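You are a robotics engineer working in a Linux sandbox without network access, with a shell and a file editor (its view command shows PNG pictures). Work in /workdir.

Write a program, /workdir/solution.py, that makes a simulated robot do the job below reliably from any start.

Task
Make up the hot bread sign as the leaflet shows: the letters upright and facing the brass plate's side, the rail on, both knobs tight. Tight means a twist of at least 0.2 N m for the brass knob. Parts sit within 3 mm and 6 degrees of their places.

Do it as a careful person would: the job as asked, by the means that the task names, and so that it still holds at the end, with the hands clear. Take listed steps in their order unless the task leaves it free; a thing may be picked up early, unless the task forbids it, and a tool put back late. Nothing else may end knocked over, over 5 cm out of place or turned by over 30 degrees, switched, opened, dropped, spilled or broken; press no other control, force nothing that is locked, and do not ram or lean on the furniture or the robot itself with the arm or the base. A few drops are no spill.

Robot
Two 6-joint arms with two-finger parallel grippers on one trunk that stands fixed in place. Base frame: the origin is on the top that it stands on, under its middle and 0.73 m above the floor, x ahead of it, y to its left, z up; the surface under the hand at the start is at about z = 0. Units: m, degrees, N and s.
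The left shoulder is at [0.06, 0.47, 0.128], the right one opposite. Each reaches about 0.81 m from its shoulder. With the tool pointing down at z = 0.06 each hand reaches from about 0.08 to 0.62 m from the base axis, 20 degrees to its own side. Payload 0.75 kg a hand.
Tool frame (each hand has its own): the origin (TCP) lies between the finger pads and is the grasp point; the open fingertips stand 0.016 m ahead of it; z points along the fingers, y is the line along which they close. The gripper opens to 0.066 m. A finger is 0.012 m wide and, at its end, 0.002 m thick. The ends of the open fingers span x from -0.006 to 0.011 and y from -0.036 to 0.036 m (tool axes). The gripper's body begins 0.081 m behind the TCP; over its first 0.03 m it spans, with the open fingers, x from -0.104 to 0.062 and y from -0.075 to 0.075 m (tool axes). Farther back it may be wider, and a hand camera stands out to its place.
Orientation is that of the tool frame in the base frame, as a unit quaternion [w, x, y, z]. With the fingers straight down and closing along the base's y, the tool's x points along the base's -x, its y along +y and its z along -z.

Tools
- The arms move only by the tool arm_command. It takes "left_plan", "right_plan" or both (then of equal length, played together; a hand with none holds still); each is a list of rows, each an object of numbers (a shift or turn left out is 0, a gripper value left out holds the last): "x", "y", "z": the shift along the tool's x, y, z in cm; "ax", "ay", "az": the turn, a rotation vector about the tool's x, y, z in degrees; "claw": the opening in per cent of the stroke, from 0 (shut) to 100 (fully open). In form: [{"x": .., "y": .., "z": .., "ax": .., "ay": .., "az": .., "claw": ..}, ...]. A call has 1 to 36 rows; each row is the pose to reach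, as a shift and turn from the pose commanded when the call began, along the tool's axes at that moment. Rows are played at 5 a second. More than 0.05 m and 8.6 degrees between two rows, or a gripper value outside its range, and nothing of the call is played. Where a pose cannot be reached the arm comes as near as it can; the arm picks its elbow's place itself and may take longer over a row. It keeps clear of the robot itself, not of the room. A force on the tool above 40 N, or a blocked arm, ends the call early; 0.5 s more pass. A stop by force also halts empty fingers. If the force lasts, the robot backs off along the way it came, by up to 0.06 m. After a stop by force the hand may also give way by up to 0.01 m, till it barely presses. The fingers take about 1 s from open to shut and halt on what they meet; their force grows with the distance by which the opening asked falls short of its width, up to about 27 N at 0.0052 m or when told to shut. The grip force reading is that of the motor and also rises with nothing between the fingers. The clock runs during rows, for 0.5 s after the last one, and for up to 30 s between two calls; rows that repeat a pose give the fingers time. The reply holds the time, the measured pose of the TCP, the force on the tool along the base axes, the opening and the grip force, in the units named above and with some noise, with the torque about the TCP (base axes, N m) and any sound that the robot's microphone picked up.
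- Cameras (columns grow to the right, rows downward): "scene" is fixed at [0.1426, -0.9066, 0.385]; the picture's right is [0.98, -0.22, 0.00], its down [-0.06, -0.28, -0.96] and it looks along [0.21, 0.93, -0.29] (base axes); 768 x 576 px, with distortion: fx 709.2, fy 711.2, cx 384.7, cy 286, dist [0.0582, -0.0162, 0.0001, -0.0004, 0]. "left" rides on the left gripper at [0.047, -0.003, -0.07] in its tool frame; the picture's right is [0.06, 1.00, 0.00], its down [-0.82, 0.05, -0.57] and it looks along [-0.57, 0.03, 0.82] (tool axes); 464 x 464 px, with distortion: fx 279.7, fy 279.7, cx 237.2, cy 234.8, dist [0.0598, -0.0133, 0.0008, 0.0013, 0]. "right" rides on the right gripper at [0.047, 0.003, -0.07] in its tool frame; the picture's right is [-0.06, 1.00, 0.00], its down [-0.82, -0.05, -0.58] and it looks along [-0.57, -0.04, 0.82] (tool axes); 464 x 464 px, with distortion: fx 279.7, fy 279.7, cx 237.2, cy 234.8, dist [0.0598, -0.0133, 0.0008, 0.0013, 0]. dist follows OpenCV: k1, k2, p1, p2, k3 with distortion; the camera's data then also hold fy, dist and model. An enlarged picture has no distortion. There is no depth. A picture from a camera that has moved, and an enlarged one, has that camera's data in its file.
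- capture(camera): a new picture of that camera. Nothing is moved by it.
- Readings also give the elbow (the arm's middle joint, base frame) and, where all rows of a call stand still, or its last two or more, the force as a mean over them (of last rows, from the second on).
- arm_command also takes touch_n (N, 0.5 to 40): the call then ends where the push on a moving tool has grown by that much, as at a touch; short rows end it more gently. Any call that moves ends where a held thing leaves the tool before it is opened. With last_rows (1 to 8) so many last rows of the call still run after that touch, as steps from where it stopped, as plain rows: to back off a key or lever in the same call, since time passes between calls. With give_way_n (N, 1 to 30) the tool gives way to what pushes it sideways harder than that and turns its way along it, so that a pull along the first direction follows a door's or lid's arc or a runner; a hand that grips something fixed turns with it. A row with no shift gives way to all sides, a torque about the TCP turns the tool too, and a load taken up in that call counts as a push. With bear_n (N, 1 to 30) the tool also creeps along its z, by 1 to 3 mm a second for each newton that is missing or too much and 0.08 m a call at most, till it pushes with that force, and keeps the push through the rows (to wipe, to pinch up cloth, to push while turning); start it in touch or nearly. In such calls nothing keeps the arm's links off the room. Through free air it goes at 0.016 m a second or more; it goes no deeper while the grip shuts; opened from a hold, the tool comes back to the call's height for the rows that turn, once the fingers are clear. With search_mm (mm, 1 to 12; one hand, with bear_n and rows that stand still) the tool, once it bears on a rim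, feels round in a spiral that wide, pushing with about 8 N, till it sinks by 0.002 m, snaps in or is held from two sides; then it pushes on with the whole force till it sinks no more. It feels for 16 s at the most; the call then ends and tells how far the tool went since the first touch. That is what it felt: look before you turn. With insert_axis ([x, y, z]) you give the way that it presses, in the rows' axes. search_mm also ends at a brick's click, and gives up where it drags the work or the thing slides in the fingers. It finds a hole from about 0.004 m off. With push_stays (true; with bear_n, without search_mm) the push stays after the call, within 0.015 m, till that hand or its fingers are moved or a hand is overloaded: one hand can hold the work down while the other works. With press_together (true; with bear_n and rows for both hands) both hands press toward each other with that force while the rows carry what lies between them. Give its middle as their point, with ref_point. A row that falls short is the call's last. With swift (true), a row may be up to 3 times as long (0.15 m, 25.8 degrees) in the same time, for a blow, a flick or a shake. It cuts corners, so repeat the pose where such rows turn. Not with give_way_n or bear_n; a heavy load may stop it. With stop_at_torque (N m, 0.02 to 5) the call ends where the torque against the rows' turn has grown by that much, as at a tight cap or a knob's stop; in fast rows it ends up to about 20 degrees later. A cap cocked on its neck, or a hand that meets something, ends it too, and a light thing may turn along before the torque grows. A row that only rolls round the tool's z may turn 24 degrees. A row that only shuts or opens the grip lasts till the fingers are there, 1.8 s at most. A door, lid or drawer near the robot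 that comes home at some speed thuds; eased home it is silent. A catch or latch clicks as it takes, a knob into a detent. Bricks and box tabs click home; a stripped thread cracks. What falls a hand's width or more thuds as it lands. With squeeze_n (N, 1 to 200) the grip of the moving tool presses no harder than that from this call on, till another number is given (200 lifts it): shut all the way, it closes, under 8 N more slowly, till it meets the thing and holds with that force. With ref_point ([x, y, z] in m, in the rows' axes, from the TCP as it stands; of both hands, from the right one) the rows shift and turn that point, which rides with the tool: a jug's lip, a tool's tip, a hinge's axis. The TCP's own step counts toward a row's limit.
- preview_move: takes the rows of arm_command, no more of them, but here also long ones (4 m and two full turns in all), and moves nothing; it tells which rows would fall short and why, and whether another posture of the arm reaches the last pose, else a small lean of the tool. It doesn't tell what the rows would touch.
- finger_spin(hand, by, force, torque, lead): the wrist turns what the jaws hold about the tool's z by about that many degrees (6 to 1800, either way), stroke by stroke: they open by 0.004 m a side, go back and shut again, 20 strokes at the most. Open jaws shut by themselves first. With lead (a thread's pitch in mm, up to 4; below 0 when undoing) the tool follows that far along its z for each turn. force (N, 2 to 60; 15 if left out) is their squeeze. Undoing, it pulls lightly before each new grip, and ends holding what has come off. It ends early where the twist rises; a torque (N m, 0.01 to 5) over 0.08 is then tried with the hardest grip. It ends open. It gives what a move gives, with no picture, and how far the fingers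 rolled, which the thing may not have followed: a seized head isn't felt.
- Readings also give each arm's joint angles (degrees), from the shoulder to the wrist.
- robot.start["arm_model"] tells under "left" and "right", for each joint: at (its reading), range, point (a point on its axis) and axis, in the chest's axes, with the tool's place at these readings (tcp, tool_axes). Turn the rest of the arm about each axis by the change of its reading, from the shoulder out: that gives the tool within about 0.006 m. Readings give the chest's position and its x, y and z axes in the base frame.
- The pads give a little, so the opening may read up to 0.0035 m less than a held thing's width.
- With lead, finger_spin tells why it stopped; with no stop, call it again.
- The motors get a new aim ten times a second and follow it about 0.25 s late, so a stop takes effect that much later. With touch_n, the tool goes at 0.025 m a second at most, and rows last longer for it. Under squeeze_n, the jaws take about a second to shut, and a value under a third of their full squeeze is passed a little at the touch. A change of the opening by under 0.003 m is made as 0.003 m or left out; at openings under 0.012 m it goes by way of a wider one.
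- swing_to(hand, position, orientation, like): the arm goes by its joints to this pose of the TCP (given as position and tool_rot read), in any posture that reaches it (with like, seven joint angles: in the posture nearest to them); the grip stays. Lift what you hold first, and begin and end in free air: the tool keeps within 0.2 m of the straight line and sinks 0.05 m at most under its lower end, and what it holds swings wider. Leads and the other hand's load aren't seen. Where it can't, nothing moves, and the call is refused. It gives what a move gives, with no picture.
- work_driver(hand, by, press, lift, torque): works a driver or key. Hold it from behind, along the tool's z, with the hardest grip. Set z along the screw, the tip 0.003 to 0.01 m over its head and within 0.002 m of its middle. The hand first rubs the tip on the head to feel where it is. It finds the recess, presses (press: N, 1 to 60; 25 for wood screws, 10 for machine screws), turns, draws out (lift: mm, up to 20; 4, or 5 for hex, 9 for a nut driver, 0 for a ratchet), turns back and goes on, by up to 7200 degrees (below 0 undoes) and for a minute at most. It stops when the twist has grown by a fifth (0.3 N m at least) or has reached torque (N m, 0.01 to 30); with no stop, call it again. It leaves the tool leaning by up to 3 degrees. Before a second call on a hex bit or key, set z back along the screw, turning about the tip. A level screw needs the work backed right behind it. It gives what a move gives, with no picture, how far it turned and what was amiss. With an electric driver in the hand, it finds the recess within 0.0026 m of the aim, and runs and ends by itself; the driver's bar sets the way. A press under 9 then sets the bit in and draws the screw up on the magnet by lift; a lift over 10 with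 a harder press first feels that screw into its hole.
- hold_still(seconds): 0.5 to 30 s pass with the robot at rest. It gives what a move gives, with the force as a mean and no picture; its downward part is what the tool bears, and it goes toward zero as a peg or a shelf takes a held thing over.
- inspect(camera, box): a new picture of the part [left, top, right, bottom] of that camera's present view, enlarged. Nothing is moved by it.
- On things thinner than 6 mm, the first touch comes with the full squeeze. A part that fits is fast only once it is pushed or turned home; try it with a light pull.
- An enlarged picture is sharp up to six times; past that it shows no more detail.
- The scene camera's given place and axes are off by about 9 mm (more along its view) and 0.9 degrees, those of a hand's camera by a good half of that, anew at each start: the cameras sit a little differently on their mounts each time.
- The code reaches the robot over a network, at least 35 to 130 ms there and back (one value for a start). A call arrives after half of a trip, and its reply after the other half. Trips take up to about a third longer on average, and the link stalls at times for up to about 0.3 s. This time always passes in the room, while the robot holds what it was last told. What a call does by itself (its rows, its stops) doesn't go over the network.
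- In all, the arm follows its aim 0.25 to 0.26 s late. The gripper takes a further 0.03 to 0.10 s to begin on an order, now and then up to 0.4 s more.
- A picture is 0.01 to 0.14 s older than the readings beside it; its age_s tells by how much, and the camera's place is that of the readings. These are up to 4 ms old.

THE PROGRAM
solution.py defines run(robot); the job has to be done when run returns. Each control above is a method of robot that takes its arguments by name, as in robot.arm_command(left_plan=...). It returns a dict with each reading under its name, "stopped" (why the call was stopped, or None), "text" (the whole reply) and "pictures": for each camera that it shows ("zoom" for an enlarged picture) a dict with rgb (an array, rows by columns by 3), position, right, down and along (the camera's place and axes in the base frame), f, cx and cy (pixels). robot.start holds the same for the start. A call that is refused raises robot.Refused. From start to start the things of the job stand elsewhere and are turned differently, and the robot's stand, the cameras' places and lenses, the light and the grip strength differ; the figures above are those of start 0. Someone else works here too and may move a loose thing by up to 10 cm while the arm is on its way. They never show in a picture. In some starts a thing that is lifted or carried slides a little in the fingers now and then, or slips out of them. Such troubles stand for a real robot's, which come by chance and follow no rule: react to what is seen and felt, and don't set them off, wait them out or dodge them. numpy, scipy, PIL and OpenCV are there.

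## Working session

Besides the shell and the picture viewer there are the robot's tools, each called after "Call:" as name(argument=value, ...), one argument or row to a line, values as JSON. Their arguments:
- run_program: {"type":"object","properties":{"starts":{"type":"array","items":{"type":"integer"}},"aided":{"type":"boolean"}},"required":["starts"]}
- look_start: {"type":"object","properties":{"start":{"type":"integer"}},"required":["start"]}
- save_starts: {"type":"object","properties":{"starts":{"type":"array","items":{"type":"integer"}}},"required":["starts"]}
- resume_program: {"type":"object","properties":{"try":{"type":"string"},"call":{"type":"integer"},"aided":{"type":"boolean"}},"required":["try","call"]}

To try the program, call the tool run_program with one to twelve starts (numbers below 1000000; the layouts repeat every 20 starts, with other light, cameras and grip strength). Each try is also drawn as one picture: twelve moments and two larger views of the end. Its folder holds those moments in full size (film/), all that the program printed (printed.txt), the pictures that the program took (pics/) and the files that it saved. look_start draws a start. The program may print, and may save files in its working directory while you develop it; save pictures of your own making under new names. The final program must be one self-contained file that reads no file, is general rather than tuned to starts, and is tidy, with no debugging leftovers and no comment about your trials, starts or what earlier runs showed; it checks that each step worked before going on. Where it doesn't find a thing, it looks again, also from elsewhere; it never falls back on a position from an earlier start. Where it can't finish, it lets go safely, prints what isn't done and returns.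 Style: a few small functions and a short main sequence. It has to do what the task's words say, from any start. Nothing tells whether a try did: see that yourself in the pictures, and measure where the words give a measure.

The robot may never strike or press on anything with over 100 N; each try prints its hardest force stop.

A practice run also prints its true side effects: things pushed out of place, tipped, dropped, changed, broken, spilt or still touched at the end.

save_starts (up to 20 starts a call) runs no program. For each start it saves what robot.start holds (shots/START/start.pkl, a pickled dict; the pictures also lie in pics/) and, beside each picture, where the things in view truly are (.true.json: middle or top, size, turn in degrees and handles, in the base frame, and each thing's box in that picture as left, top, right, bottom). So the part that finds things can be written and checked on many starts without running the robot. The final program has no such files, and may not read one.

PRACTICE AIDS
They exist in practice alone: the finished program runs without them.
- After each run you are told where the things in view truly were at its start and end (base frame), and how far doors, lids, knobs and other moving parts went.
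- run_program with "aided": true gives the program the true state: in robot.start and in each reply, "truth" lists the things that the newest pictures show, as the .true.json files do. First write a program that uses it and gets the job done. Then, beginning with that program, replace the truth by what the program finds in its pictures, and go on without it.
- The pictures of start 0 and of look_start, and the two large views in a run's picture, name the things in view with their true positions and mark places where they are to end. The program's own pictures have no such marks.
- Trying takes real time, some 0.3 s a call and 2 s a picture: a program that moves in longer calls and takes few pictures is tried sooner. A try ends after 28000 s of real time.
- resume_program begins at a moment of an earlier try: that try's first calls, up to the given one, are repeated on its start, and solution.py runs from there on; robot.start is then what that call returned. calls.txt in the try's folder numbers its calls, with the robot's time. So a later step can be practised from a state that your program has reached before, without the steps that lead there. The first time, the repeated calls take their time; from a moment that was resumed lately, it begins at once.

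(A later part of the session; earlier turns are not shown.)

```bash
cd /workdir && cat src/p5_plan.py src/p6_find.py
```

```text
# ---------------------------------------------------------------- planning

LIMITS = rad([(-115, -85, -88, -150, -95, -165), (115, 66, 80, 150, 120, 165)])
CARRY_HEIGHT = 0.195


def excess(value, easy, most):
    """A cost that is nil up to the easy value, one at the most that will do and endless beyond."""
    part = np.maximum((value - easy) / (most - easy), 0)
    return np.where(part > 1, np.inf, part**2)


def span(part, grip):
    """The part's width between the fingers."""
    return round(float(part.shape.size[np.abs(grip[:3, 1]).argmax()]), 3)


def opening_for(part, grip):
    return span(part, grip) + 0.018


def clearance(shape, T, obstacles):
    gaps = [0.05]
    for other, place in obstacles.items():
        D = inv(place) @ T
        if norm(apply(D, shape.middle) - other.shape.middle) < (norm(shape.size) + norm(other.shape.size)) / 2:
            gaps += [other.shape.gaps(apply(D, shape.points)).min(), shape.gaps(apply(inv(D), other.shape.points)).min()]
    return min(gaps)


def strain(side, T, obstacles, opening=STROKE, headroom=0):
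    """How awkward a tool pose is; endless where it is out of reach or too near something."""
    cost = excess(max(norm(wrist(side, shift(z=z) @ T)) for z in (0, headroom)), 0.53, 0.598)
    cost += excess(apply(T, PALM)[:, 2].min(), 0.03, 0.008) + 6 * (1 + T[2, 2])
    if cost < np.inf:
        cost += excess(inverse(side, T), 0.6 * LIMITS, LIMITS).sum()
    if cost < np.inf:
        cost += excess(clearance(hand_shape(opening), T, obstacles), 0.02, 0.0015)
    return float(cost)


def effort(part, hold, T, obstacles):
    """The strain of holding a part at T."""
    return sum(strain(side, T @ grip, obstacles, opening_for(part, grip), part.headroom) for side, grip in hold.items())


def free_spots(part, obstacles):
    """Poses on the table between the arms where the part may be put down, each with a cost."""
    spots = []
    places = np.array(list(product(range(90, 440, 15), range(-150, 151, 15), [0]))) * MM
    far = np.max([norm(places - shoulder(side), axis=1) for side in SIDE], axis=0)
    for yaw, rest in product(range(0, 360, 30), part.rests[:1]):
        T = turn(z=yaw) @ rest
        points = places[:, None] + apply(T, part.shape.points[::3])
        room = np.min([other.shape.gaps(apply(inv(P), points)).min(1) for other, P in obstacles.items()], axis=0)
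        costs = excess(room, 0.04, 0.008) + 2 * far
        for _ in range(6):
            k = costs.argmin()
            spots.append((costs[k], pose(places[k]) @ T))
            costs[norm(places - places[k], axis=1) < 0.04] = np.inf
    return spots


def cheapest(options, extra):
    """Of options that begin with a cost, the best one once extra(option) is added to that; None if none will do."""
    best, least = None, np.inf
    for option in sorted(options, key=lambda option: option[0]):
        cost = option[0] + extra(option) if option[0] < least else np.inf
        if cost < least:
            best, least = (cost, *option[1:]), cost
    return best


def ways_to(part, holds, goals, obstacles):
    """For each hold that gets the part to one of the goals: the cost, the hold and the best goal."""
    found = [(hold, cheapest(goals, lambda goal: effort(part, hold, goal[1], obstacles))) for hold in holds]
    return [(goal[0], hold, goal[1]) for hold, goal in found if goal]


def route(world, part, seats):
    """How to hold the part and where to take it next: to one of the seats, or else to a stop on the way there."""
    obstacles, start = world.poses(but=part), part.pose()
    ways = ways_to(part, part.seating_holds, [(0, T) for T in seats], obstacles)
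    for stops in range(3):
        way = cheapest(ways, lambda way: effort(part, way[1], start, obstacles))
        if way:
            return way[1], way[2], stops
        onward = [(cost, T, cheapest(ways, lambda way: effort(part, way[1], T, obstacles)))
                  for cost, T in free_spots(part, obstacles) if cost < np.inf]
        ways = ways_to(part, part.holds, [(cost + way[0], T) for cost, T, way in onward if way], obstacles)
    raise Trouble(f"the {part.name} cannot be gripped where it lies")


# ---------------------------------------------------------------- getting about

def raised(arm, T):
    """The tip pose T, lifted as far as it takes to pass over everything and drawn in to stay within reach."""
    tool = T @ inv(arm.grip.value)
    tool[2, 3] = max(tool[2, 3], CARRY_HEIGHT)
    return forward(arm.side, inverse(arm.side, tool, 0.585)) @ arm.grip.value


def fly(rig, arm, T, **options):
    if arm.way(raised(arm, arm.tip())) > 0.02:
        rig.move([arm], raised(arm, arm.tip()), step=25)
    rig.sweep(arm, raised(arm, T), **options)


def park(rig, but=()):
    for arm in rig.arms:
        T = downward(260, 490 * SIDE[arm.side], 300, 0) @ arm.grip.value
        if arm not in but and arm.way(T) > 0.05:
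            fly(rig, arm, T)


def gaze(world, point, yaws, arms=None, height=400, slants=range(6, 60, 10), off_axis=16, cost=lambda eye: 0):
    """Takes a picture of a point, looking toward one of the yaws at one of the slants; None if no hand can."""
    obstacles, options = {thing: T for thing, T in world.poses().items() if not isinstance(thing.holder, Arm)}, []
    for arm, yaw, slant in product(arms or world.rig.arms, yaws, slants):
        eye = pose((*point[:2], height * MM)) @ turn(z=yaw) @ shift(x=(point[2] / MM - height) * np.tan(rad(slant)))
        T = eye @ downward(0, 0, 0, 0, slant - off_axis) @ shift(-47, 0, 70)
        options.append((cost(eye[:3, 3]) + arm.way(T @ arm.grip.value), arm, T))
    best = cheapest(options, lambda option: strain(option[1].side, option[2], obstacles))
    if best is None:
        return None
    _, arm, T = best
    park(world.rig, but=[arm])
    fly(world.rig, arm, T @ arm.grip.value, opening=None if arm.load else STROKE)
    return world.look(arm)


# ---------------------------------------------------------------- finding things

CELL = 4
TABLE = np.stack(np.meshgrid(np.arange(-100, 760, CELL), np.arange(-720, 720, CELL), 0, indexing="ij"), -1)[:, :, 0] * MM
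LOOKOUTS = [(260, 60, 0), (260, 400, 0), (480, 380, 0), (480, 80, -15), (60, 230, -75), (330, 60, -90),
            (380, 520, -75), (450, 250, -75), (200, 330, 60), (150, 0, -30)]
ANY_YAW = range(0, 360, 30)


def patch_filter(length, width, yaw):
    """Weights that reward a patch of this size and fine its colour round about."""
    reach = int(np.hypot(length, width) / 2 / CELL) + 6
    x, y = np.mgrid[-reach:reach + 1, -reach:reach + 1] * CELL
    c, s = np.cos(rad(yaw)), np.sin(rad(yaw))
    outside = np.maximum(np.abs(c * x + s * y) - length / 2, np.abs(c * y - s * x) - width / 2)
    inner, ring = outside < 0, (outside > 6) & (outside < 18)
    return (inner / inner.sum() - 0.7 * ring / ring.sum()).astype(np.float32)


def sightings(world, view, thing):
    """The few places where a picture most clearly shows a patch of the thing's size and tint."""
    (length, width, height), (hue, hue_spread, saturation) = thing.patch, thing.tint
    hues, saturations = view.tints()
    likeness = np.exp(-0.5 * ((hues - hue) / hue_spread) ** 2 - 2 * np.log(saturations / saturation) ** 2)
    into_camera = inv(view.camera())
    for other, T in world.poses().items():
        if isinstance(other, (type(thing), Leaflet, Base)):
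            view.blank(likeness, into_camera @ T, other.shape.points)
    pixels = view.project(into_camera @ shift(z=height), TABLE.reshape(-1, 3)).reshape(*TABLE.shape[:2], 2)
    top = cv2.remap((likeness - 0.15) * view.clear, pixels.astype(np.float32), None, cv2.INTER_LINEAR)
    yaws = np.linspace(0, 180, length // 7, endpoint=False)
    scores = np.array([cv2.filter2D(top, -1, patch_filter(length, width, yaw), borderType=cv2.BORDER_CONSTANT)
                       for yaw in yaws])
    best, side = scores.max(0), length // CELL // 2 * 2 + 1
    peaks = np.argwhere((best > 0.2) & (best == cv2.dilate(best, np.ones((min(side, 21),) * 2))))
    return [pose(TABLE[i, j]) @ turn(z=yaws[scores[:, i, j].argmax()])
            for i, j in sorted(peaks, key=lambda peak: -best[tuple(peak)])[:3]]


def lay(world, thing, T, views):
    """Puts a thing near T and fits it in each of the pictures in turn."""
    world.put(thing, None, T, thing.slack)
    fits, scatter = [], spread((5, 5, 0.01), (0.01, 0.01, 4))
    for view in views:
        fit, accept = world.fit(view, thing, None if fits else scatter)
        accept()
        fits.append(fit)
    return fits


def recognise(world, thing, place, views):
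    """Tries each way in which the thing may lie at a place. It is kept there if two pictures bear it out."""
    undo, others, trials = world.belief.checkpoint(), world.poses(), []
    for rest in thing.rests:
        fits = lay(world, thing, place @ rest, views)
        shares = [fit.share * (fit.count > 30) for fit in fits]
        whole = max(v.shows(v.project(inv(v.camera()) @ thing.pose(), thing.shape.points)).mean() for v in views) > 0.7
        good = min(shares) > thing.least_share - 0.1 and (len(views) == 1 or whole and max(shares) > thing.least_share)
        trials.append((sum(map(evidence, fits)), good and clearance(thing.shape, thing.pose(), others) > -0.006, rest))
        undo()
        world.put(thing, None, None)
    _, good, rest = max(trials, key=lambda trial: trial[0])
    if good and len(views) > 1:
        lay(world, thing, place @ rest, views)
    return good


def spot(world, view, thing):
    """Seeks a thing in a picture. It counts as found once a second picture, taken from elsewhere, agrees."""
    for place in sightings(world, view, thing):
        if recognise(world, thing, place, [view]):
            second = gaze(world, apply(place, (0, 0, thing.patch[2] * MM)), ANY_YAW,
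                          cost=lambda eye: excess(norm(eye - view.camera()[:3, 3]), 0.18, 0.12))
            if second and (recognise(world, thing, place, [view, second]) or any(
                    recognise(world, thing, other, [second, view]) for other in sightings(world, second, thing))):
                return


def find(world, things):
    """Looks over the table from one lookout after another until all of the things are found."""
    lookouts = [(point, ANY_YAW, None) for thing in things for point in thing.last_seen]
    for batch, arm in product((LOOKOUTS[:4], LOOKOUTS[4:]), world.rig.arms):
        s = SIDE[arm.side]
        lookouts += [((x * MM, s * y * MM, 0), [s * yaw + d for d in (-20, 0, 20)], [arm]) for x, y, yaw in batch]
    for lookout in lookouts:
        missing = [thing for thing in things if not thing.known()]
        view = gaze(world, *lookout) if missing else None
        for thing in missing if view else ():
            spot(world, view, thing)


def calibrate(world, arm):
    """Looks at the base from three sides, which shows up the errors of the arm's readings."""
    s = SIDE[arm.side]
    for offset, yaw, height in ((0.05, 0, 340), (0.1, -90, 280), (0.12, -165, 280)):
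        view = gaze(world, world.base.centre() + (0, s * offset, 0), [s * yaw + d for d in (-15, 0, 15)], [arm], height)
        if view:
            world.sees(view, world.base)


def close_up(world, thing, face, width):
    """An enlarged picture of a face, which looks toward its -y; None if it cannot be seen."""
    normal, middle = -face[:3, 1], apply(face, (0, -0.002, 0))

    def cost(eye):
        hidden = any(other.shape.hides(apply(inv(T), [middle]), apply(inv(T), eye)) for other, T in world.poses().items())
        return np.inf if hidden else 2 * excess(normal @ (eye - middle) / norm(eye - middle), 0.75, 0.35)

    yaws = [heading(face) + side + d for side in (90, 270) for d in (-40, -20, 0, 20, 40)]
    view = gaze(world, middle, yaws, height=280, slants=(30, 38, 46), off_axis=33, cost=cost)
    if view is None or not world.sees(view, thing):
        return None
    into_camera = inv(view.camera())
    half = 0.6 * width * MM * view.focal[0] / apply(into_camera, middle)[2]
    centre = view.project(into_camera, [middle])[0].clip(half, min(view.clear.shape) - half)
    return world.look(view.arm, [int(value) for value in (*centre - half, *centre + half)])


def squared_up(view, face, size):
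    """A face as if seen from the front, at two pixels a mm."""
    z, x = np.mgrid[size[1]:-size[1]:-1, -size[0]:size[0]] * 0.5 * MM
    pixels = view.project(inv(view.camera()) @ face, np.c_[x.ravel(), np.zeros(x.size), z.ravel()])
    return view.colours(pixels.reshape(*x.shape, 2))


def orient(world, thing):
    """Settles which way round a thing lies. Where no face in sight has the mark, a hidden one has."""
    ratings = []
    for flip in thing.flips:
        view = close_up(world, thing, thing.pose() @ flip @ thing.face, thing.face_size[0])
        ratings.append(thing.marked(squared_up(view, thing.pose() @ flip @ thing.face, thing.face_size)) if view else 1)
    if max(ratings) < 1:
        raise Trouble(f"cannot tell which way round the {thing.name} lies")
    world.put(thing, None, thing.pose() @ thing.flips[np.argmax(ratings)], spread((1, 1, 0.2), (0.05, 0.05, 0.3)))


def locate(world, things):
    """Finds those of the things whose places are not known, and which way round they lie."""
    missing = [thing for thing in dict.fromkeys(things) if not thing.known()]
    find(world, missing)
    for thing in missing:
        if not thing.known():
            raise Trouble(f"the {thing.name} is nowhere to be seen")
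        if thing.flips:
            orient(world, thing)


def letter_likeness(rgb, letter):
    """How well a picture of a tile's face agrees with a letter, up to 1."""
    ink = np.zeros((320, 224), np.uint8)
    cv2.polylines(ink, [np.reshape(line, (-1, 2)) * (8, -8) + (112, 188) for line in STROKES[letter]], False, 255, 34)
    grey = cv2.GaussianBlur(rgb.mean(2), (0, 0), 0.8) + 1
    dark = 1 - grey / cv2.morphologyEx(grey, cv2.MORPH_CLOSE, np.ones((21, 21)))
    ink = cv2.resize(ink, None, fx=0.25, fy=0.25, interpolation=cv2.INTER_AREA)
    return cv2.matchTemplate(dark, ink.astype(np.float32), cv2.TM_CCOEFF_NORMED).max()


def read_letter(view, tile):
    rgb = squared_up(view, tile.pose() @ tile.face, tile.face_size)
    likeness, letter = max((letter_likeness(rgb, letter), letter) for letter in STROKES)
    return letter if likeness > 0.75 else None


def read_rack(world, rack):
    """Reads the tiles in a rack, from other sides too where one is unclear."""
    for aside in (0, 25, -25):
        unread = [tile for tile in world.tiles if tile.holder is rack and not tile.letter]
        view = close_up(world, rack, rack.pose() @ shift(z=52) @ turn(z=aside), 150) if unread else None
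        for tile in unread if view else ():
            tile.letter = read_letter(view, tile)
```

```bash
cd /workdir && cat src/p7_job.py src/log.py src/dev.py
```

```text
# ---------------------------------------------------------------- handling parts

GENTLY = dict(push=(0, 0, 0))
NUDGES = [(0, 0), (0, 0), (0, 0.7), (0, -0.7), (0.9, 0), (-0.9, 0), (0, 1.4), (0, -1.4), (1.8, 0), (-1.8, 0)]
JOLTED, WORKED_LOOSE = spread((0.5, 0.5, 0), (0, 0, 0.2)), spread((0.3, 0.2, 0.5), (0.7, 1, 0.3))


def watch(world, arm, thing):
    """Measures where a thing is now; one that has gone counts as lost."""
    view = world.look(arm)
    if not world.sees(view, thing):
        world.lose(thing)
        raise Trouble(f"the {thing.name} is no longer where it was")
    return view


def check_grip(arms, width):
    if any(abs(arm.width - width) > 0.003 for arm in arms):
        raise Trouble("the fingers do not hold the part")


def shut(world, arms, part):
    """Shuts the fingers on a part, which centres it between them."""
    world.rig.stay(arms, opening=0)
    T = part.pose()
    check_grip(arms, span(part, inv(arms[0].grip.value)))
    world.belief.fix(part.place)
    for arm in arms:
        off = (inv(arm.pose()) @ T @ inv(arm.grip.value))[:3, 3]
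        arm.load, arm.grip = part, Unknown(pose(off * (1, 0, 1)) @ arm.grip.value)
        part.holder, part.place = arm, arm.grip
        world.doubt(part, spread((1, 0.6, 1), (1, 1.5, 0.7)))


def let_go(world, arms, holder=None, place=None):
    """Opens the fingers; the part stays where it is, or at its place in a holder."""
    part = arms[0].load
    T = part.pose()
    world.rig.stay(arms, opening=opening_for(part, inv(arms[0].grip.value)))
    for arm in arms:
        world.belief.fix(arm.grip)
        arm.load = None
    world.put(part, holder, T if place is None else place, None if holder else spread((2, 2, 0.2), (0.1, 0.1, 2)))


def take(world, part, hold):
    """Grips a part, lifts it clear and measures how it sits in the fingers."""
    rig, planned = world.rig, part.centre()
    arms = [arm for arm in rig.arms if arm.side in hold]
    park(rig, but=arms)
    for arm in arms:
        arm.grip = Unknown(inv(hold[arm.side]))
        fly(rig, arm, part.pose(), opening=opening_for(part, hold[arm.side]))
        watch(world, arm, part.root())
    if norm(part.centre() - planned) > 0.012:
        raise Trouble(f"the {part.name} has moved")
    rig.back(arms, 35, part.pose())
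    for arm in arms:
        watch(world, arm, part.root())
    rig.settle(arms, part.pose(), (1, 1, 1.5))
    shut(world, arms, part)
    rig.lift(arms, 25, 5, **GENTLY)
    rig.lift(arms, part.headroom - 25)
    for arm in arms:
        world.sees(world.look(arm), part)
    return arms


def carry(rig, arms, T):
    width = arms[0].width
    if len(arms) == 1:
        fly(rig, arms[0], T)
    rig.move(arms, T)
    check_grip(arms, width)


def set_down(world, arms, T):
    rig, part = world.rig, arms[0].load
    carry(rig, arms, shift(z=part.headroom) @ T)
    rig.move(arms, shift(z=12) @ T)
    for arm in arms:
        view = world.look(arm)
        world.sees(view, world.base)
        world.sees(view, part)
    rig.settle(arms, shift(z=4) @ T, 1.5)
    rig.move(arms, shift(z=-2) @ T, 1.5, **GENTLY)
    let_go(world, arms, place=T)
    rig.back(arms, 40)


def insert(world, arms, seat):
    """Lowers the part into its seat in the base. Where it lands on the rim, it is lifted and aimed anew."""
    rig, base, part = world.rig, world.base, arms[0].load

    def mouth(x, y, z):
        return base.pose() @ shift(x, y, z + part.depth) @ seat

    def take_aim():
        world.doubt(base, JOLTED)
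        for arm in arms:
            view = watch(world, arm, base)
            world.doubt(part, WORKED_LOOSE)
            world.sees(view, part)

    def sunk():
        return min(-arm.miss(mouth(0, 0, 0))[2] for arm in arms)

    carry(rig, arms, mouth(0, 16, 55))
    take_aim()
    for nudge in NUDGES:
        rig.settle(arms, mouth(*nudge, 6), (1, 1, 2), tries=2)
        take_aim()
        rig.settle(arms, mouth(*nudge, 2), (part.aim, part.aim, 1.5))
        rig.move(arms, mouth(*nudge, -5.5), 1.5, **GENTLY)
        if sunk() > 3.5:
            rig.move(arms, mouth(*nudge, -part.depth - 2), 2.5, **GENTLY)
            if sunk() > part.depth - 1.5:
                return
        rig.lift(arms, sunk() + 6, 4, **GENTLY)
    raise Trouble(f"the {part.name} does not go in")


def screw_down(world, arm, seat):
    """Turns the knob stroke by stroke until the twist shows that it is tight."""
    rig, knob, twists = world.rig, arm.load, [0]
    for _ in range(14):
        rig.stay([arm], push=(0, 0, -7))
        while arm.q[5] < rad(140):
            rig.roll(arm, 6 if twists[-1] > 0.11 else 22)
            twists.append(arm.torque)
            if min(twists[-2:]) > 0.25 or min(twists[-5:]) > 0.11 and max(twists[-5:]) > 0.22:
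                return
        place = inv(world.base.pose()) @ arm.tip()
        place = pose((*seat[:2, 3], place[2, 3])) @ turn(z=heading(place))
        let_go(world, [arm], world.base, place)
        back = -158 - deg(arm.q[5])
        rig.roll(arm, back)
        knob.place.value = place @ turn(z=-back)
        world.doubt(world.base, JOLTED)
        world.sees(world.look(arm), world.base)
        rig.settle([arm], knob.pose(), (0.7, 0.7, 1.5), tries=3)
        shut(world, [arm], knob)
    raise Trouble("the knob does not come tight")


def install(world, part, seats):
    """Brings a part into one of its seats, by way of the table where it has to be gripped anew."""
    rig, base = world.rig, world.base
    for _ in range(8):
        try:
            locate(world, [base, part.root()])
            hold, goal, stops = route(world, part, [base.pose() @ seat for seat in seats])
            seat = inv(base.pose()) @ goal
            arms = take(world, part, hold)
            if stops:
                set_down(world, arms, goal)
                continue
            insert(world, arms, seat)
            if isinstance(part, Knob):
                screw_down(world, arms[0], seat)
                seat = shift(z=-5.5) @ seat
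            let_go(world, arms, base, seat)
            rig.back(arms, 40)
            for arm in arms:
                view = world.look(arm)
                world.sees(view, base)
                world.doubt(part, spread((1, 1, 3), 1))
                world.sees(view, part)
            world.put(part, base, seat)
            return
        except Trouble as trouble:
            print(trouble)
            arms = [arm for arm in rig.arms if arm.load]
            if arms:
                raise
            rig.lift(rig.arms, 30, opening=0.04)
    raise Trouble(f"the {part.name} is not in its place")


def run(robot):
    world = World(robot)
    locate(world, [world.base])
    for arm in world.rig.arms:
        calibrate(world, arm)
    find(world, [world.leaflet, world.rail, world.rest, *world.racks, *world.knobs])
    orient(world, world.rail)
    for rack in world.racks:
        read_rack(world, rack)
    try:
        for letter, x in zip(WORD, SLOT_X):
            seat = shift(x, 0, SLOT_FLOOR)
            tiles = [tile for tile in world.tiles if tile.letter == letter and tile.holder is not world.base]
            install(world, min(tiles, key=lambda tile: norm(tile.centre() - (world.base.pose() @ seat)[:3, 3])), [seat])
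        install(world, world.rail, [shift(z=POST_SHOULDER + 0.5) @ turn(z=yaw) for yaw in (0, 180)])
        posts = sorted((-POST_X, POST_X), key=lambda x: (world.base.pose() @ shift(x))[1, 3])
        for knob, x in zip(sorted(world.knobs, key=lambda knob: knob.centre()[1]), posts):
            install(world, knob, [shift(x, 0, POST_TIP - knob.depth) @ turn(z=yaw) for yaw in ANY_YAW])
    except Trouble as trouble:
        print("Not done:", trouble)
    park(world.rig)
import pickle, time as _time
class Logged:
    def __init__(s, robot):
        s.r = robot; s.start = robot.start; s.Refused = robot.Refused; s.n = 0
        s.f = open('log.pkl', 'wb'); s.put('start', {}, robot.start)
    def put(s, name, kw, r):
        q = dict(r); q['pictures'] = {c: {k: (v if k != 'rgb' else cv2.imencode('.png', v)[1]) for k, v in p.items()} for c, p in r.get('pictures', {}).items()}
        pickle.dump((s.n, name, kw, q), s.f); s.f.flush()
    def note(s, name, **kw):
        pickle.dump((s.n, name, kw, {}), s.f); s.f.flush()
    def __getattr__(s, name):
        def call(**kw):
            s.n += 1
            r = getattr(s.r, name)(**kw)
            s.put(name, kw, r)
            return r
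        return call


# DEV ----------------------------------------------------------------
import os, sys
np.set_printoptions(precision=2, suppress=True, linewidth=200)
DEV = dict(robot=None, k=0, out='.', f=None, fits=[], reply=None)
def say(*a):
    if DEV['f'] is None: DEV['f'] = open(DEV['out'] + '/dev.txt', 'w')
    print(DEV['robot'].n, ' '.join(' '.join(map(str, a)).split()).replace('[ ', '['), file=DEV['f'], flush=True)
def fmt(T): return f"{(T[:3, 3] * 1000).round(1)} {Rotation.from_matrix(T[:3, :3]).as_euler('xyz', True).round(1)}"
def force(arm): return DEV['reply'][arm.side + '_force']
def overlay(view, T, E, k=2):
    if not hasattr(view, 'img'):
        view.img = cv2.resize((255 * (view.rgb[:, :, ::-1] / 255).clip(0, 1) ** 0.7).astype(np.uint8), None, fx=k, fy=k, interpolation=cv2.INTER_CUBIC)
        cs = cv2.findContours(cv2.resize(view.clear, None, fx=k, fy=k), cv2.RETR_LIST, cv2.CHAIN_APPROX_SIMPLE)[0]
        cv2.drawContours(view.img, cs, -1, (255, 128, 0), 1)
    px = view.project(T, E[:, :3]); ok = view.shows(px)
    if ok.sum() > 1:
        h, n, w = view.match(T, E[ok], 2); good = (w > .3) & (norm(h - px[ok], axis=1) < 1.2)
        for (u, v), g in zip((px[ok] + 0.5) * k - 0.5, good): cv2.circle(view.img, (int(round(u)), int(round(v))), 1, (0, 255, 0) if g else (0, 0, 255), -1)
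    cv2.imwrite(f"{DEV['out']}/f{getattr(view, 'n', DEV['robot'].n):03d}.jpg", view.img, [1, 80])
_measure = World.measure
def measure(self, view, model, outline, scatter=None):
    t = _time.time(); prior = model(); fit, accept = _measure(self, view, model, outline, scatter)
    DEV['fits'].append(f"{fit.share:.2f}/{fit.count}")
    def acc():
        if DEV.get('quiet'): return accept()
        DEV['fits'].append('d' + fmt(inv(prior) @ twist(fit.x) @ prior)); accept(); overlay(view, model(), outline(model()))
    return fit, acc
World.measure = measure
_sees = World.sees
def sees(self, view, thing, *a, **k):
    DEV['fits'] = []; r = _sees(self, view, thing, *a, **k)
    if not r: T = inv(view.camera()) @ thing.pose(); overlay(view, T, self.outline(thing, T))
    say(view.arm.side[0], 'sees' if r else 'MISSES', thing.name, *DEV['fits'], '->', fmt(thing.place.value))
    return r
World.sees = sees
_call = Rig.call
def call(self, control, **k):
    r = DEV['reply'] = _call(self, control, **k)
    extra = {a: b for a, b in r.items() if not a.startswith(('left_', 'right_', 'chest', 'left joints', 'right joints')) and a not in ('t', 'text', 'pictures', 'truth', 'arm_model') and b is not None}
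    if extra: say('REPLY', extra)
    return r
Rig.call = call
def _trouble(self, *a): Exception.__init__(self, *a); say('TROUBLE', *a)
Trouble.__init__ = _trouble
def calib(arm): say('calib', arm.side, deg(arm.offset.value), deg(arm.flex.value), fmt(arm.mount.value), 'play', fmt(arm.play.value))
_follow = Rig.follow
def follow(self, *a, **k):
    try: _follow(self, *a, **k)
    except Trouble as e:
        if not (hasattr(type(DEV['robot']), 'replay') and str(e).endswith('None')): raise
Rig.follow = follow
_squared = squared_up
def squared_up(view, face, size):
    im = _squared(view, face, size); DEV['k'] += 1
    cv2.imwrite(f"{DEV['out']}/p{DEV['robot'].n:03d}_{DEV['k']:02d}_{size[0]}.png", im[..., ::-1].astype(np.uint8)); return im
_recognise = recognise
def recognise(world, thing, place, views):
    DEV['fits'] = []; DEV['quiet'] = True; r = _recognise(world, thing, place, views); DEV['quiet'] = False
    if r and len(views) > 1:
        for v in views: T = inv(v.camera()) @ thing.pose(); overlay(v, T, world.outline(thing, T))
    say('recognise', thing.name, len(views), r, *DEV['fits'][:len(views) * len(thing.rests)][:16], fmt(thing.pose() if thing.known() else place)); return r
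_look = World.look
def look(self, *a):
    v = _look(self, *a); v.n = DEV['robot'].n; return v
World.look = look
_route = route
def route(world, part, seats):
    t = _time.process_time(); r = _route(world, part, seats)
    say('ROUTE', part.name, getattr(part, 'letter', ''), 'from', fmt(part.pose()), 'stops', r[2], 'to', fmt(r[1]), {k: fmt(g) for k, g in r[0].items()}, round(_time.process_time() - t, 1)); return r
_move = Rig.move
def move(self, arms, T, step=20, **k):
    _move(self, arms, T, step, **k)
    if 'push' in k: say('PUSH', [(arm.miss(T), force(arm)) for arm in arms])
Rig.move = move
_settle = Rig.settle
def settle(self, arms, T, within, **k):
    n = DEV['robot'].n; _settle(self, arms, T, within, **k); say('settle', DEV['robot'].n - n, [arm.miss(T) for arm in arms])
Rig.settle = settle
_roll = Rig.roll
def roll(self, arm, d):
    _roll(self, arm, d); DEV.setdefault('tw', []).append(round(arm.torque * 100))
    if d < 0: say('twists', DEV.pop('tw'))
Rig.roll = roll
_let_go = let_go
def let_go(world, arms, *a, **k):
    say('let go at', fmt(inv(world.base.pose()) @ arms[0].tip()) if world.base.known() else '', [(arm.width, force(arm)) for arm in arms], DEV.pop('tw', '')); _let_go(world, arms, *a, **k)
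_read_rack = read_rack
def read_rack(world, rack):
    _read_rack(world, rack); say('LETTERS', [t.letter for t in world.tiles if t.holder is rack])
    if rack is world.racks[1]:
        for t in world.things[1:9]: say('FOUND', t.name, fmt(t.pose()) if t.known() else None)
_run = run
def run(robot):
    DEV['robot'] = robot if hasattr(type(robot), 'replay') else Logged(robot)
    t = _time.time(); c = _time.process_time()
    try: _run(DEV['robot'])
    finally: say('END real', round(_time.time() - t), 'cpu', round(_time.process_time() - c))
```

```bash
cd /workdir && cat ed.py summ.py tr.py pecks.py events.py mock.py; cat /tmp/v3.py; ls runs | tail -30
```

```text
def sub(f,a,b,c=1):
    f='/workdir/src/'+f if '/' not in f else f
    s=open(f).read(); assert a in s,(f,a); open(f,'w').write(s.replace(a,b,c))
import sys,re,glob
for d in sorted(glob.glob(f'runs/{sys.argv[1]}_*')):
    out=[]
    for l in open(d+'/dev.txt'):
        w=l.split()
        if w[1]=='ROUTE':
            t=re.search(r"\{'(\w)\w+': '\[.*?\] \[\S+ (\S+)",l); out.append(f" {w[3] if w[2]=='tile' else w[2]}{t[1]}{abs(float(t[2])):.0f}".rstrip('0')+('>' if 'stops 0' not in l else ''))
        elif w[1]=='PUSH': out.append('.')
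        elif w[1]=='TROUBLE': out.append(f'!({w[0]} {" ".join(w[2:9])})')
        elif len(w)>2 and w[2]=='MISSES': out.append('?')
        elif w[1]=='END': out.append(f' END {w[0]}')
    print(d.split('start')[1],''.join(out))
import sys
from util import *
d,name,a,b=sys.argv[1],sys.argv[2],int(sys.argv[3]),int(sys.argv[4])
for n,c,kw,r in load(d):
    if a<=n<=b and r:
        t=[(list((np.array(t['centre'])*1000).round(1).tolist()),t['yaw'],t['tilt']) for t in r.get('truth',[]) if name in t['name']]
        s=' '.join(f"{k[0]}{(np.array(r[k+'_position'])*1000).round(1).tolist()} F{r[k+'_force']} w{r[k+'_width']*1000:.1f}" for k in('left','right') if k+'_plan' in kw)
        print(n,c[:3],kw.get('camera',''),s,t or '')
import sys,re,glob,numpy as np,cv2
N=[(0, 0), (0, 0), (0, 0.7), (0, -0.7), (0.9, 0), (-0.9, 0), (0, 1.4), (0, -1.4), (1.8, 0), (-1.8, 0)]
P=[];Hm=[]
for d in sorted(glob.glob(f'runs/{sys.argv[1]}_*')):
    on=False
    for l in open(d+'/dev.txt'):
        w=l.split()
        if w[1]=='ROUTE': on=w[2]=='tile' and 'stops 0' in l; k=-1; prev=''
        if on and w[1] in('settle','PUSH'):
            v=np.array(eval(re.search(r'array\((\[.*?\])',l)[1]))
            if w[1]=='settle': s=v
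            elif prev=='settle': k+=1; P.append((*(s[:2]+N[k]),*(v[:2]+N[k]),v[2]-5.5,k))
            else: Hm.append((round(v[2]-14,1),eval(re.findall(r'\), (\[.*?\])',l)[0])[2]))
            prev=w[1]
P=np.array(P); im=np.full((800,1400,3),255,np.uint8)
for c in(350,1050):
    for g in range(-2,3): cv2.line(im,(c+150*g,0),(c+150*g,800),(200,)*3); cv2.line(im,(0,400+150*g),(1400,400+150*g),(200,)*3)
for p in P:
    col=(0,160,0) if p[4]<-3.5 else (0,0,255) if p[4]>-1.2 else (255,0,0)
    cv2.circle(im,(int(350+150*p[0]),int(400+150*p[1])),5,col,-1 if p[5]==0 else 1); cv2.circle(im,(int(1050+150*p[2]),int(400+150*p[3])),5,col,-1 if p[5]==0 else 1)
cv2.imwrite('pics/m.png',im); print(len(P),(P[P[:,5]==0,4]<-3.5).mean(),np.sort(P[:,4]).round(1).tolist()[80:]); print([(float(a),b) for a,b in sorted(Hm)][-35:])
"""records the estimator's events of a run (exact replay) and plays them to the present solution.py"""
from replay import *
import inspect as I
def record(d):
    if os.path.exists(d+'/events.pkl'): return pickle.load(open(d+'/events.pkl','rb'))
    m=module(d+'/solution.py'); E=[]; m.overlay=lambda *a,**k:None; depth=[0]; R=Replay(d); m.print=lambda *a,**k:print(*a,**k) if k else None
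    def wrap(o,name,rec,nest=True,before=None):
        f=getattr(o,name)
        def g(*a,**k):
            b=before(*a,**k) if before else None; depth[0]+=nest
            try: r=f(*a,**k)
            finally: depth[0]-=nest
            e=rec(r,b,*a,**k)
            if e: E.append(e)
            return r
        setattr(o,name,g)
    ix=lambda w,t:w.things.index(t) if t else None
    wrap(m.Rig,'call',lambda r,b,*a,**k:('read',R.i),False)
    wrap(m.World,'look',lambda r,b,w,arm,box=None:('look',arm.side,R.i,box,R.n),False)
    wrap(m.World,'sees',lambda r,b,w,v,t,*a,**k:('sees',v.n,ix(w,t),r))
    wrap(m,'recognise',lambda r,b,w,t,p,vs:r and len(vs)>1 and ('lay',ix(w,t),t.pose(),[v.n for v in vs]))
    wrap(m,'orient',lambda r,b,w,t:('flip',ix(w,t),min(t.flips,key=lambda f:m.norm(b@f-t.pose()))),True,lambda w,t:t.pose())
    wrap(m,'shut',lambda r,b,w,arms,t,*a,**k:('shut',b,ix(w,t)),True,lambda w,arms,t,*x,**k:{a.side:a.grip.value for a in arms})
    wrap(m,'let_go',lambda r,b,w,arms,holder=None,place=None,**k:('let_go',[a.side for a in arms],ix(w,holder),place),True,lambda w,arms,holder=None,place=None,**k:E.append(('home',[a.side for a in arms],ix(w,holder),place,R.n)))
    wrap(m.World,'put',lambda r,b,w,t,h,p,cov=None:not depth[0] and R.i>3 and ('put',ix(w,t),ix(w,h),p,cov))
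    wrap(m.World,'doubt',lambda r,b,w,t,c:not depth[0] and ('doubt',ix(w,t),c))
    out=f'/tmp/rp{os.getpid()}'; os.makedirs(out,exist_ok=True); m.DEV.update(out=out,f=None)
    try: m.run(R)
    except (Done,m.Trouble): pass
    pickle.dump(E,open(d+'/events.pkl','wb')); return E
def play(d,tweak=None,draw=False,last=10**9):
    E=record(d); m=module('/workdir/solution.py'); R=Replay(d); out='/tmp/ev'+d.split('start')[1]; shutil.rmtree(out,ignore_errors=True); os.makedirs(out); m.DEV.update(out=out,f=None,robot=R)
    if not draw: m.overlay=lambda *a,**k:None
    if tweak: exec(tweak,vars(m))
    m.Rig.anchor=m.Rig.stay=lambda *a,**k:None; m.check_grip=lambda *a:None; w=m.World(R); A=dict(zip(m.SIDE,w.rig.arms)); V={}; T=lambda i:None if i is None else w.things[i]; S=[]; H=[]
    for e in E:
        k=e[0]
        if R.n>last: break
        if k=='read':
            r=R.L[e[1]][3]; R.n=R.L[e[1]][0]
            for a in w.rig.arms: a.read(r)
            m.DEV['reply']=r
        elif k=='look': R.i=e[2]-1; V[e[4]]=w.look(A[e[1]],e[3])
        elif k=='sees':
            v,t=V[e[1]],T(e[2])
            if not t.known(): continue
            P=m.inv(t.pose())@v.arm.pose(); r=w.sees(v,t); D=m.inv(P)@m.inv(t.pose())@v.arm.pose(); f=[x for x in m.DEV['fits'] if x[0]!='d']
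            near=m.norm(v.arm.pose()[2,3])<.135
            S.append(dict(d=d,n=e[1],kind=t.name[-4:]+('H' if isinstance(t.holder,m.Arm) else 'S' if t.holder else '')+('+'+v.arm.load.name[0] if v.arm.load and v.arm.load is not t else '')+('R' if t is w.base and w.rail.holder is t else '')+('_' if near else ''),ok=r,share=float(f[0].split('/')[0]),best=max(float(x.split('/')[0]) for x in f),count=int(f[0].split('/')[1]),x=m.untwist(D)))
        elif k=='lay': m.lay(w,T(e[1]),e[2],[V[n] for n in e[3]])
        elif k=='flip': w.put(T(e[1]),None,T(e[1]).pose()@e[2],m.spread((1,1,.2),(.05,.05,.3)))
        elif k=='shut':
            for s,g in e[1].items(): A[s].grip=m.Unknown(g)
            m.shut(w,[A[s] for s in e[1]],T(e[2]))
        elif k=='home':
            for s in e[1] if e[2] else (): H.append((d,e[4],A[s].load.name,A[s].miss(w.base.pose()@e[3])))
        elif k=='let_go': m.let_go(w,[A[s] for s in e[1]],T(e[2]),e[3])
        elif k=='put':
            if e[3] is not None: w.put(T(e[1]),T(e[2]),e[3],e[4])
        elif k=='doubt': w.doubt(T(e[1]),e[2])
    return S,H,[m.report(a) for a in w.rig.arms] if hasattr(m,'report') else []
def job(a): return play(*a)
def evaluate(dirs,tweak=None,draw=False):
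    import multiprocessing as mp
    cv2.setNumThreads(1)
    with mp.Pool(2) as p: r=p.map(job,[(d,tweak,draw) for d in dirs],1)
    S=sum((x[0] for x in r),[]); H=sum((x[1] for x in r),[])
    for k in sorted({s['kind'] for s in S}):
        L=[s for s in S if s['kind']==k]; X=np.array([s['x'] for s in L]); sh=np.array([s['best'] for s in L]); lo=sorted(L,key=lambda s:s['best'])[:2]
        print(f"{k:9s} n{len(L)} miss{sum(not s['ok'] for s in L)} wide{sum(s['best']>s['share']+.1 for s in L)} cnt{np.median([s['count'] for s in L]):.0f} sh",*np.percentile(sh,[0,10,50]).round(2),'mm',*np.percentile(np.linalg.norm(X[:,:3],axis=1)*1000,[50,90,100]).round(1),*[f"{s['d'].split('start')[1]}:{s['n']}" for s in lo])
    for k in('tile','rail','knob'):
        X=np.array([h[3] for h in H if h[2]==k])
        if len(X): print('home',k,len(X),X.mean(0),X.std(0),np.abs(X-X.mean(0)).max(0))
    return S,H,[x[2] for x in r]
if __name__=='__main__':
    r=evaluate(sorted(sum((glob.glob(g) for g in sys.argv[1].split(',')),[])),sys.argv[2] if len(sys.argv)>2 else None,len(sys.argv)>3); pickle.dump(r,open('/tmp/ev.pkl','wb'))
    for x in r[2]:
        if x: print(*x)
"""kinematic stand-in: perfect arms, blank pictures; vision is replaced by the truth"""
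import sys,glob,json,os,pickle,time
from replay import *
def layout(n):
    seen={}
    L=[]
    for f in glob.glob(f'shots/{n}/pics/*.true.json'):
        j=json.load(open(f)); L+=j if isinstance(j,list) else j.get('things',[])
    if not os.path.exists('/tmp/truth.pkl'):
        pickle.dump({d:[t for e in load(d) for t in e[3].get('truth',[])] for d in glob.glob('runs/016_*')},open('/tmp/truth.pkl','wb'))
    for d,ts in pickle.load(open('/tmp/truth.pkl','rb')).items():
        if int(d.split('start')[1])%20==n: L+=ts
    for t in L: seen[t['name'],round(t['centre'][0],2),round(t['centre'][1],2)]=t
    return lambda name: sorted([t for k,t in seen.items() if k[0]==name],key=lambda t:-t['centre'][1])
class Mock:
    replay=True
    class Refused(Exception): pass
    def __init__(s,m):
        s.m=m; s.T={k:m.downward(300,400*v,250,0) for k,v in m.SIDE.items()}; s.w=dict(left=.066,right=.066); s.n=0; s.t=0; s.start=s.reply(); s.hook=lambda side:None; s.shut=lambda side:0; s.rolled=0
    def reply(s):
        r=dict(stopped=None,t=s.t)
        for k,T in s.T.items():
            x,y,z,w=s.m.Rotation.from_matrix(T[:3,:3]).as_quat()
            r.update({k+'_position':T[:3,3].tolist(),k+'_tool_rot':[w,x,y,z],k+'_width':s.w[k],k+'_force':[0,0,0],k+'_wrist_torque':[0,0,.3*(getattr(s,'rolled',0)%60>50)]})
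        return r
    def swing_to(s,**k): s.n+=1; return s.reply()
    def arm_command(s,**k):
        m=s.m; s.n+=1; T0=dict(s.T); n=max(len(k.get(a+'_plan',[])) for a in s.T); assert 0<n<=36; s.t+=.6+.2*n
        for i in range(n):
            for a in s.T:
                if a+'_plan' in k:
                    r=k[a+'_plan'][i]; json.dumps(r); s.rolled+=list(r)==['az'] and r['az']>0
                    s.T[a]=T0[a]@m.pose([r.get(c,0)/100 for c in 'xyz'],m.rad([r.get('a'+c,0) for c in 'xyz']))
                    if 'claw' in r: s.w[a]=r['claw']*.00066 or s.shut(a)
                    s.hook(a)
        return s.reply()
    def capture(s,camera,name=None):
        s.n+=1; m=s.m; C=s.T[camera]@m.pose((.047,0,-.07),np.array([[0,1,0],[-.82,0,-.572],[-.572,0,.82]]).T)
        return dict(pictures={name or camera:dict(rgb=np.full((464,464,3),128,np.uint8),position=C[:3,3],right=C[:3,0],down=C[:3,1],along=C[:3,2],f=280,cx=232,cy=232)})
    def inspect(s,camera,box): json.dumps(box); return s.capture(camera,'zoom')
def truth(m,n):
    g=layout(n); P=lambda t,z=None:m.pose((*t['centre'][:2],t['foot_top_z'][0] if z is None else z))@m.turn(z=t['yaw'])
    t=g('sign rail')[0]
    T={'base':[P(g('sign base')[0])],'rail':[P(t,t['centre'][2])@m.turn(x=-t['tilt'])@m.shift(z=-8)],'rail rest':[P(t) for t in g('rail rest')],'leaflet':[P(t)@m.shift(y=-96) for t in g('leaflet')],
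      'knob':[P(t) for t in g('brass knob')],'letter rack':[P(g(k)[0])@m.shift(0,30,-6) for k in('letter q tile','letter p tile')]}
    if os.path.exists('found.pkl'):
        for k,v in pickle.load(open('found.pkl','rb')).get(n,{}).items():
            if len(v)>len(T[k]): T[k]=v
    return T
def simulate(n,change=None):
    m=module('solution.py'); R=Mock(m); T=truth(m,n); W=[]; out=f'/tmp/mock{n}'; shutil.rmtree(out,ignore_errors=True); os.makedirs(out); m.DEV.update(out=out)
    if change: change(m,T)
    m.Arm.lead=lambda s,q:np.zeros(6); init=m.World.__init__
    def winit(s,r): init(s,r); W.append(s)
    m.World.__init__=winit; m.World.sees=lambda *a,**k:True
    def spot(w,view,th):
        if T[th.name]: w.put(th,None,T[th.name].pop(0),m.spread(1,1))
    m.spot=spot; _orient=m.orient
    def orient(w,th):
        P=th.pose(); type(th).marked=lambda s,rgb:2; _orient(w,th); w.put(th,None,P,m.spread(1,1))
    m.orient=orient; _cu=m.close_up
    def cu(w,th,*a):
        v=_cu(w,th,*a); m.say('closeup',th.name,v and m.fmt(v.arm.pose())); return v
    m.close_up=cu; it=iter('EQATNFUPROEÃ'*9)
    m.read_letter=lambda *a:next(it)
    worst={}
    def hook(side):
        if not W: return
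        w=W[0]; arm=w.rig.arms[side=='right']; q=m.inverse(side,R.T[side])
        if (q<m.LIMITS[0]-.12).any() or (q>m.LIMITS[1]+.07).any(): worst['LIMIT']=(m.deg(q).round(),R.n)
        obs={t:P for t,P in w.poses().items() if not isinstance(t.holder,m.Arm)}
        o=m.Thing(); os_='left' if side=='right' else 'right'; o.name='other hand'; o.shape=m.hand_shape(round(R.w[os_],3)); obs[o]=R.T[os_]
        for t,P in obs.items():
            for nm,sh,Q in [('hand',m.hand_shape(round(R.w[side],3)),R.T[side])]+([('load',arm.load.shape,R.T[side]@arm.grip.value)] if arm.load else []):
                c=m.clearance(sh,Q,{t:P})*1000
                if c<(12 if t.name in('leaflet','robot') or t is o and nm=='hand' else -1.5) and c<worst.get(nm+'-'+t.name,(99,))[0] and not(nm=='load' and t.name in('base','letter rack')): worst[nm+'-'+t.name]=(round(c),R.n)
    R.hook=hook
    def shut(side):
        arm=W[0].rig.arms[side=='right']; p=min(W[0].poses(),key=lambda t:m.norm(t.pose()-arm.tip())); return m.span(p,m.inv(arm.grip.value))
    R.shut=shut; t=time.time(); m.run(R); return f"{n} calls {R.n} t {R.t:.0f} cpu {time.time()-t:.0f} {worst}"
if __name__=='__main__':
    import multiprocessing as mp
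    cv2.setNumThreads(1)
    for r in mp.Pool(2).imap(simulate,[int(a) for a in sys.argv[1:]] or range(20)): print(r)
_i=Arm.__init__
def i(s,side,b):
    _i(s,side,b); s.lash=Unknown(np.zeros(6)); b.loosen(s.lash,np.diag(rad([.2]*6)**2)); s.dir=np.zeros(6); s.stand=Unknown(np.eye(4)); b.loosen(s.stand,spread(2,.3))
Arm.__init__=i
_r=Arm.read
def r(s,rep):
    q=s.q; _r(s,rep)
    if q is not None: s.dir=(s.dir+(s.q-q)/rad(.3)).clip(-1,1)
Arm.read=r
def P(s,q=None):
    q=s.q if q is None else q; S=pose(shoulder(s.side))
    return S@s.stand.value@inv(S)@forward(s.side,q+s.offset.value+s.flex.value*gravity(q)+s.lash.value*s.dir)@s.play.value
Arm.pose=P
report=lambda a:f"\n{deg(a.offset.value).round(1)} {deg(a.flex.value)} {deg(a.lash.value)} {fmt(a.stand.value)}"
016_start50
016_start51
016_start52
016_start54
016_start56
016_start57
017_start60
017_start62
017_start67
017_start68
017_start70
017_start73
017_start74
017_start75
017_start78
017_start79
017_start90
017_start94
018_start100
018_start101
018_start102
018_start103
018_start104
018_start105
018_start106
018_start107
018_start108
018_start109
018_start111
018_start112
```

View /workdir/start0/pics/000_scene.png

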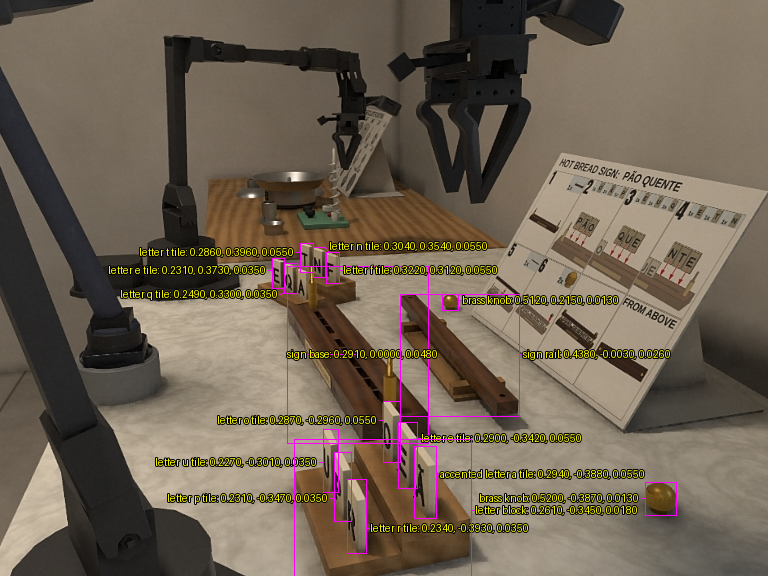

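```bash
cd /workdir && python3 summ.py 018; ls runs/018_start107 | head -30; ls runs/018_start107/film; cat util.py replay.py mont.py crop.py
```

```text
100  Pr>. Pl....... Ãr22!(166 the arm fell short: stopped in row)!(168 the arm fell short: stopped in row) END 168
101  Pr>. Pl.. Ãr>. Ãl.. Or22!(185 the arm fell short: stopped in row)!(187 the arm fell short: stopped in row) END 187
102  Pr... Ãr... Or... Ql... Ur12.. El... Nl....... Tl............ Er>?. El.... raill?.. knobr!(545 the arm fell short: None) knobr!(553 a call was refused: it found no) knobr!(562 the arm fell short: None) knobr!(570 the arm fell short: None) knobr!(579 the arm fell short: None) knobr!(587 the arm fell short: None) knobr!(594 the arm fell short: None) knobr!(600 the arm fell short: None)!(601 the knob is not in its place) END 604
103  Pr>?. Pl.. Ãr>. Ãl.. Or>. Ol.. Ql.. Ur12..... Er12...... Nl.. Tl.. El12.. raill..?!(450 the base is no longer where it)!(453 the arm fell short: stopped in row) END 453
104  Pr... Ãr....... Or.... Ql12..... Ur.. El.. Nl..... Tl... Er22.?!(434 the base is no longer where it) END 436
105  Pr>?. Pl.. Ãr22.. Or12.. Ql12.. Ur.. Er... Nl22.. Tl>. Tr?.. El>. Er.. raill?..?....?..?..?..?..?.?..!(513 the arm fell short: stopped in row)!(516 the arm fell short: stopped in row) END 516
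106  Pr>. Pl.. Ãr>?. Ãl.. Or22.. Ql.......... Ur.. Er.... Nl22....... Tl>?. Tr.. El>?. Er... raill?.. knobr?!(588 the base is no longer where it) END 590
107  Pr>. Pl.. Ãr>. Ãl....... Or>. Ol........... Ql.. Ur12...... Er12... Nl... Tl.. El12... raill?.?.??.??.??.?.??.?.??.?.. knobr.. knobl?!(869 the base is no longer where it) END 871
108  Pr>. Pl.. Ãr>. Ãl....... Or>. Ol.. Ql....... Ur22.. Er12.. Nl... Tl.. El12... raill.. knobr..? knobl?!(699 the base is no longer where it) END 701
109  Pr12.. Ãr12.. Or.. Ql12... Ur.. Er.. Nl22.. Tl>. Tr... El>. Er.. raill.. knobr..???!(514 the fingers do not hold the part) knobr?!(529 the base is no longer where it)!(532 the arm fell short: stopped in row) END 532
111  Pr>?. Pl......... Ãr>?. Ãl.. Or>?. Ol.. Ql....... Ur22...... Er12.. Nl.. Tl.. El12.. raill?..??.??..??..??..??..?..??..??.??..!(598 the rail does not go in)!(601 the arm fell short: stopped in row) END 601
112  Pr>?. Pl.. Ãr22...... Or12!(194 the arm fell short: stopped in row) END 196
calls.txt
dev.txt
events.pkl
f005.jpg
f007.jpg
f009.jpg
f012.jpg
f015.jpg
f017.jpg
f019.jpg
f022.jpg
f024.jpg
f026.jpg
f029.jpg
f033.jpg
f035.jpg
f038.jpg
f044.jpg
f049.jpg
f051.jpg
f053.jpg
f057.jpg
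f059.jpg
f061.jpg
f065.jpg
f069.jpg
f073.jpg
f075.jpg
f081.jpg
f086.jpg
00_0s.png
01_38s.png
02_74s.png
03_117s.png
04_174s.png
05_246s.png
06_378s.png
07_521s.png
08_681s.png
09_796s.png
10_930s.png
11_1066s.png
import pickle,glob,cv2,numpy as np
np.set_printoptions(precision=2,suppress=True,linewidth=200)
def load(d):
    out=[]
    with open(d+'/log.pkl','rb') as f:
        while True:
            try: out.append(pickle.load(f))
            except EOFError: break
    return out
def pic(e,c=None):
    r=e[3]; p=dict(r['pictures'][c or list(r['pictures'])[0]]); p['rgb']=cv2.imdecode(p['rgb'],1)
    return p
import sys,os,shutil,importlib.util
from util import *
class Done(BaseException): pass
class Replay:
    replay=True
    class Refused(Exception): pass
    def __init__(s,d,last=10**9):
        s.L=[e for e in load(d) if e[3]]; s.i=0; s.n=0; s.start=s.get(0); s.last=last
    def get(s,i):
        e=s.L[i]; r=dict(e[3]); r['pictures']={c:pic(e,c) for c in r['pictures']}; s.n=e[0]; return r
    def note(s,*a,**k): pass
    def __getattr__(s,name):
        def call(**kw):
            if s.i+1>=len(s.L) or s.n>=s.last: raise Done
            if name in('capture','inspect'):
                s.i+=1
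                while s.L[s.i][1]!=name:
                    s.i+=1
                    if s.i>=len(s.L): raise Done
                if s.L[s.i][2]['camera']!=kw['camera']: print('diverged at',s.n); raise Done
            elif s.L[s.i+1][1]==name: s.i+=1
            else: return s.get(max(i for i in range(s.i+1) if 'left_width' in s.L[i][3]))
            return s.get(s.i)
        return call
def module(path):
    sp=importlib.util.spec_from_file_location('sol',path); m=importlib.util.module_from_spec(sp); sp.loader.exec_module(m); return m
def go(m,d,last=10**9,out='/tmp/rp'):
    shutil.rmtree(out,ignore_errors=True); os.makedirs(out); m.DEV.update(out=out,f=None,k=0)
    try: m.run(Replay(d,last))
    except Done: pass
if __name__=='__main__':
    go(module('/workdir/solution.py'),sys.argv[1],int(sys.argv[2]) if len(sys.argv)>2 else 10**9)
import sys,cv2,numpy as np
def mont(files,out,cols,scale=1.0,label=True):
    ims=[cv2.imread(f) if isinstance(f,str) else f for f in files]
    h=max(i.shape[0] for i in ims); w=max(i.shape[1] for i in ims)
    rows=(len(ims)+cols-1)//cols
    M=np.zeros((rows*h,cols*w,3),np.uint8)
    for k,i in enumerate(ims):
        r,c=divmod(k,cols); M[r*h:r*h+i.shape[0],c*w:c*w+i.shape[1]]=i
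        if label and isinstance(files[k],str): cv2.putText(M,files[k].split('/')[-1][:-4],(c*w+4,r*h+int(14/scale)),0,0.45/scale,(0,255,255),1+(scale<0.7))
    if scale!=1: M=cv2.resize(M,None,fx=scale,fy=scale,interpolation=cv2.INTER_AREA if scale<1 else cv2.INTER_CUBIC)
    cv2.imwrite(out,M)
if __name__=='__main__':
    mont(sys.argv[3:],'/workdir/pics/m.png',int(sys.argv[1]),float(sys.argv[2]))
import sys,cv2,numpy as np
from mont import mont
# crop.py dir size name:cx,cy (in 0..1)
d=sys.argv[1]; h=int(sys.argv[2]); ims=[]
for a in sys.argv[3:]:
    n,c=a.split(':'); im=cv2.imread(f'{d}/f{int(n):03d}.jpg'); x,y=[int(np.clip(float(v)*928,h,928-h)) for v in c.split(',')]
    i=cv2.resize(im[y-h:y+h,x-h:x+h],(480,480),interpolation=cv2.INTER_CUBIC); cv2.putText(i,n,(4,16),0,.6,(0,255,255),1); ims.append(i)
mont(ims,'pics/m.png',3)
```

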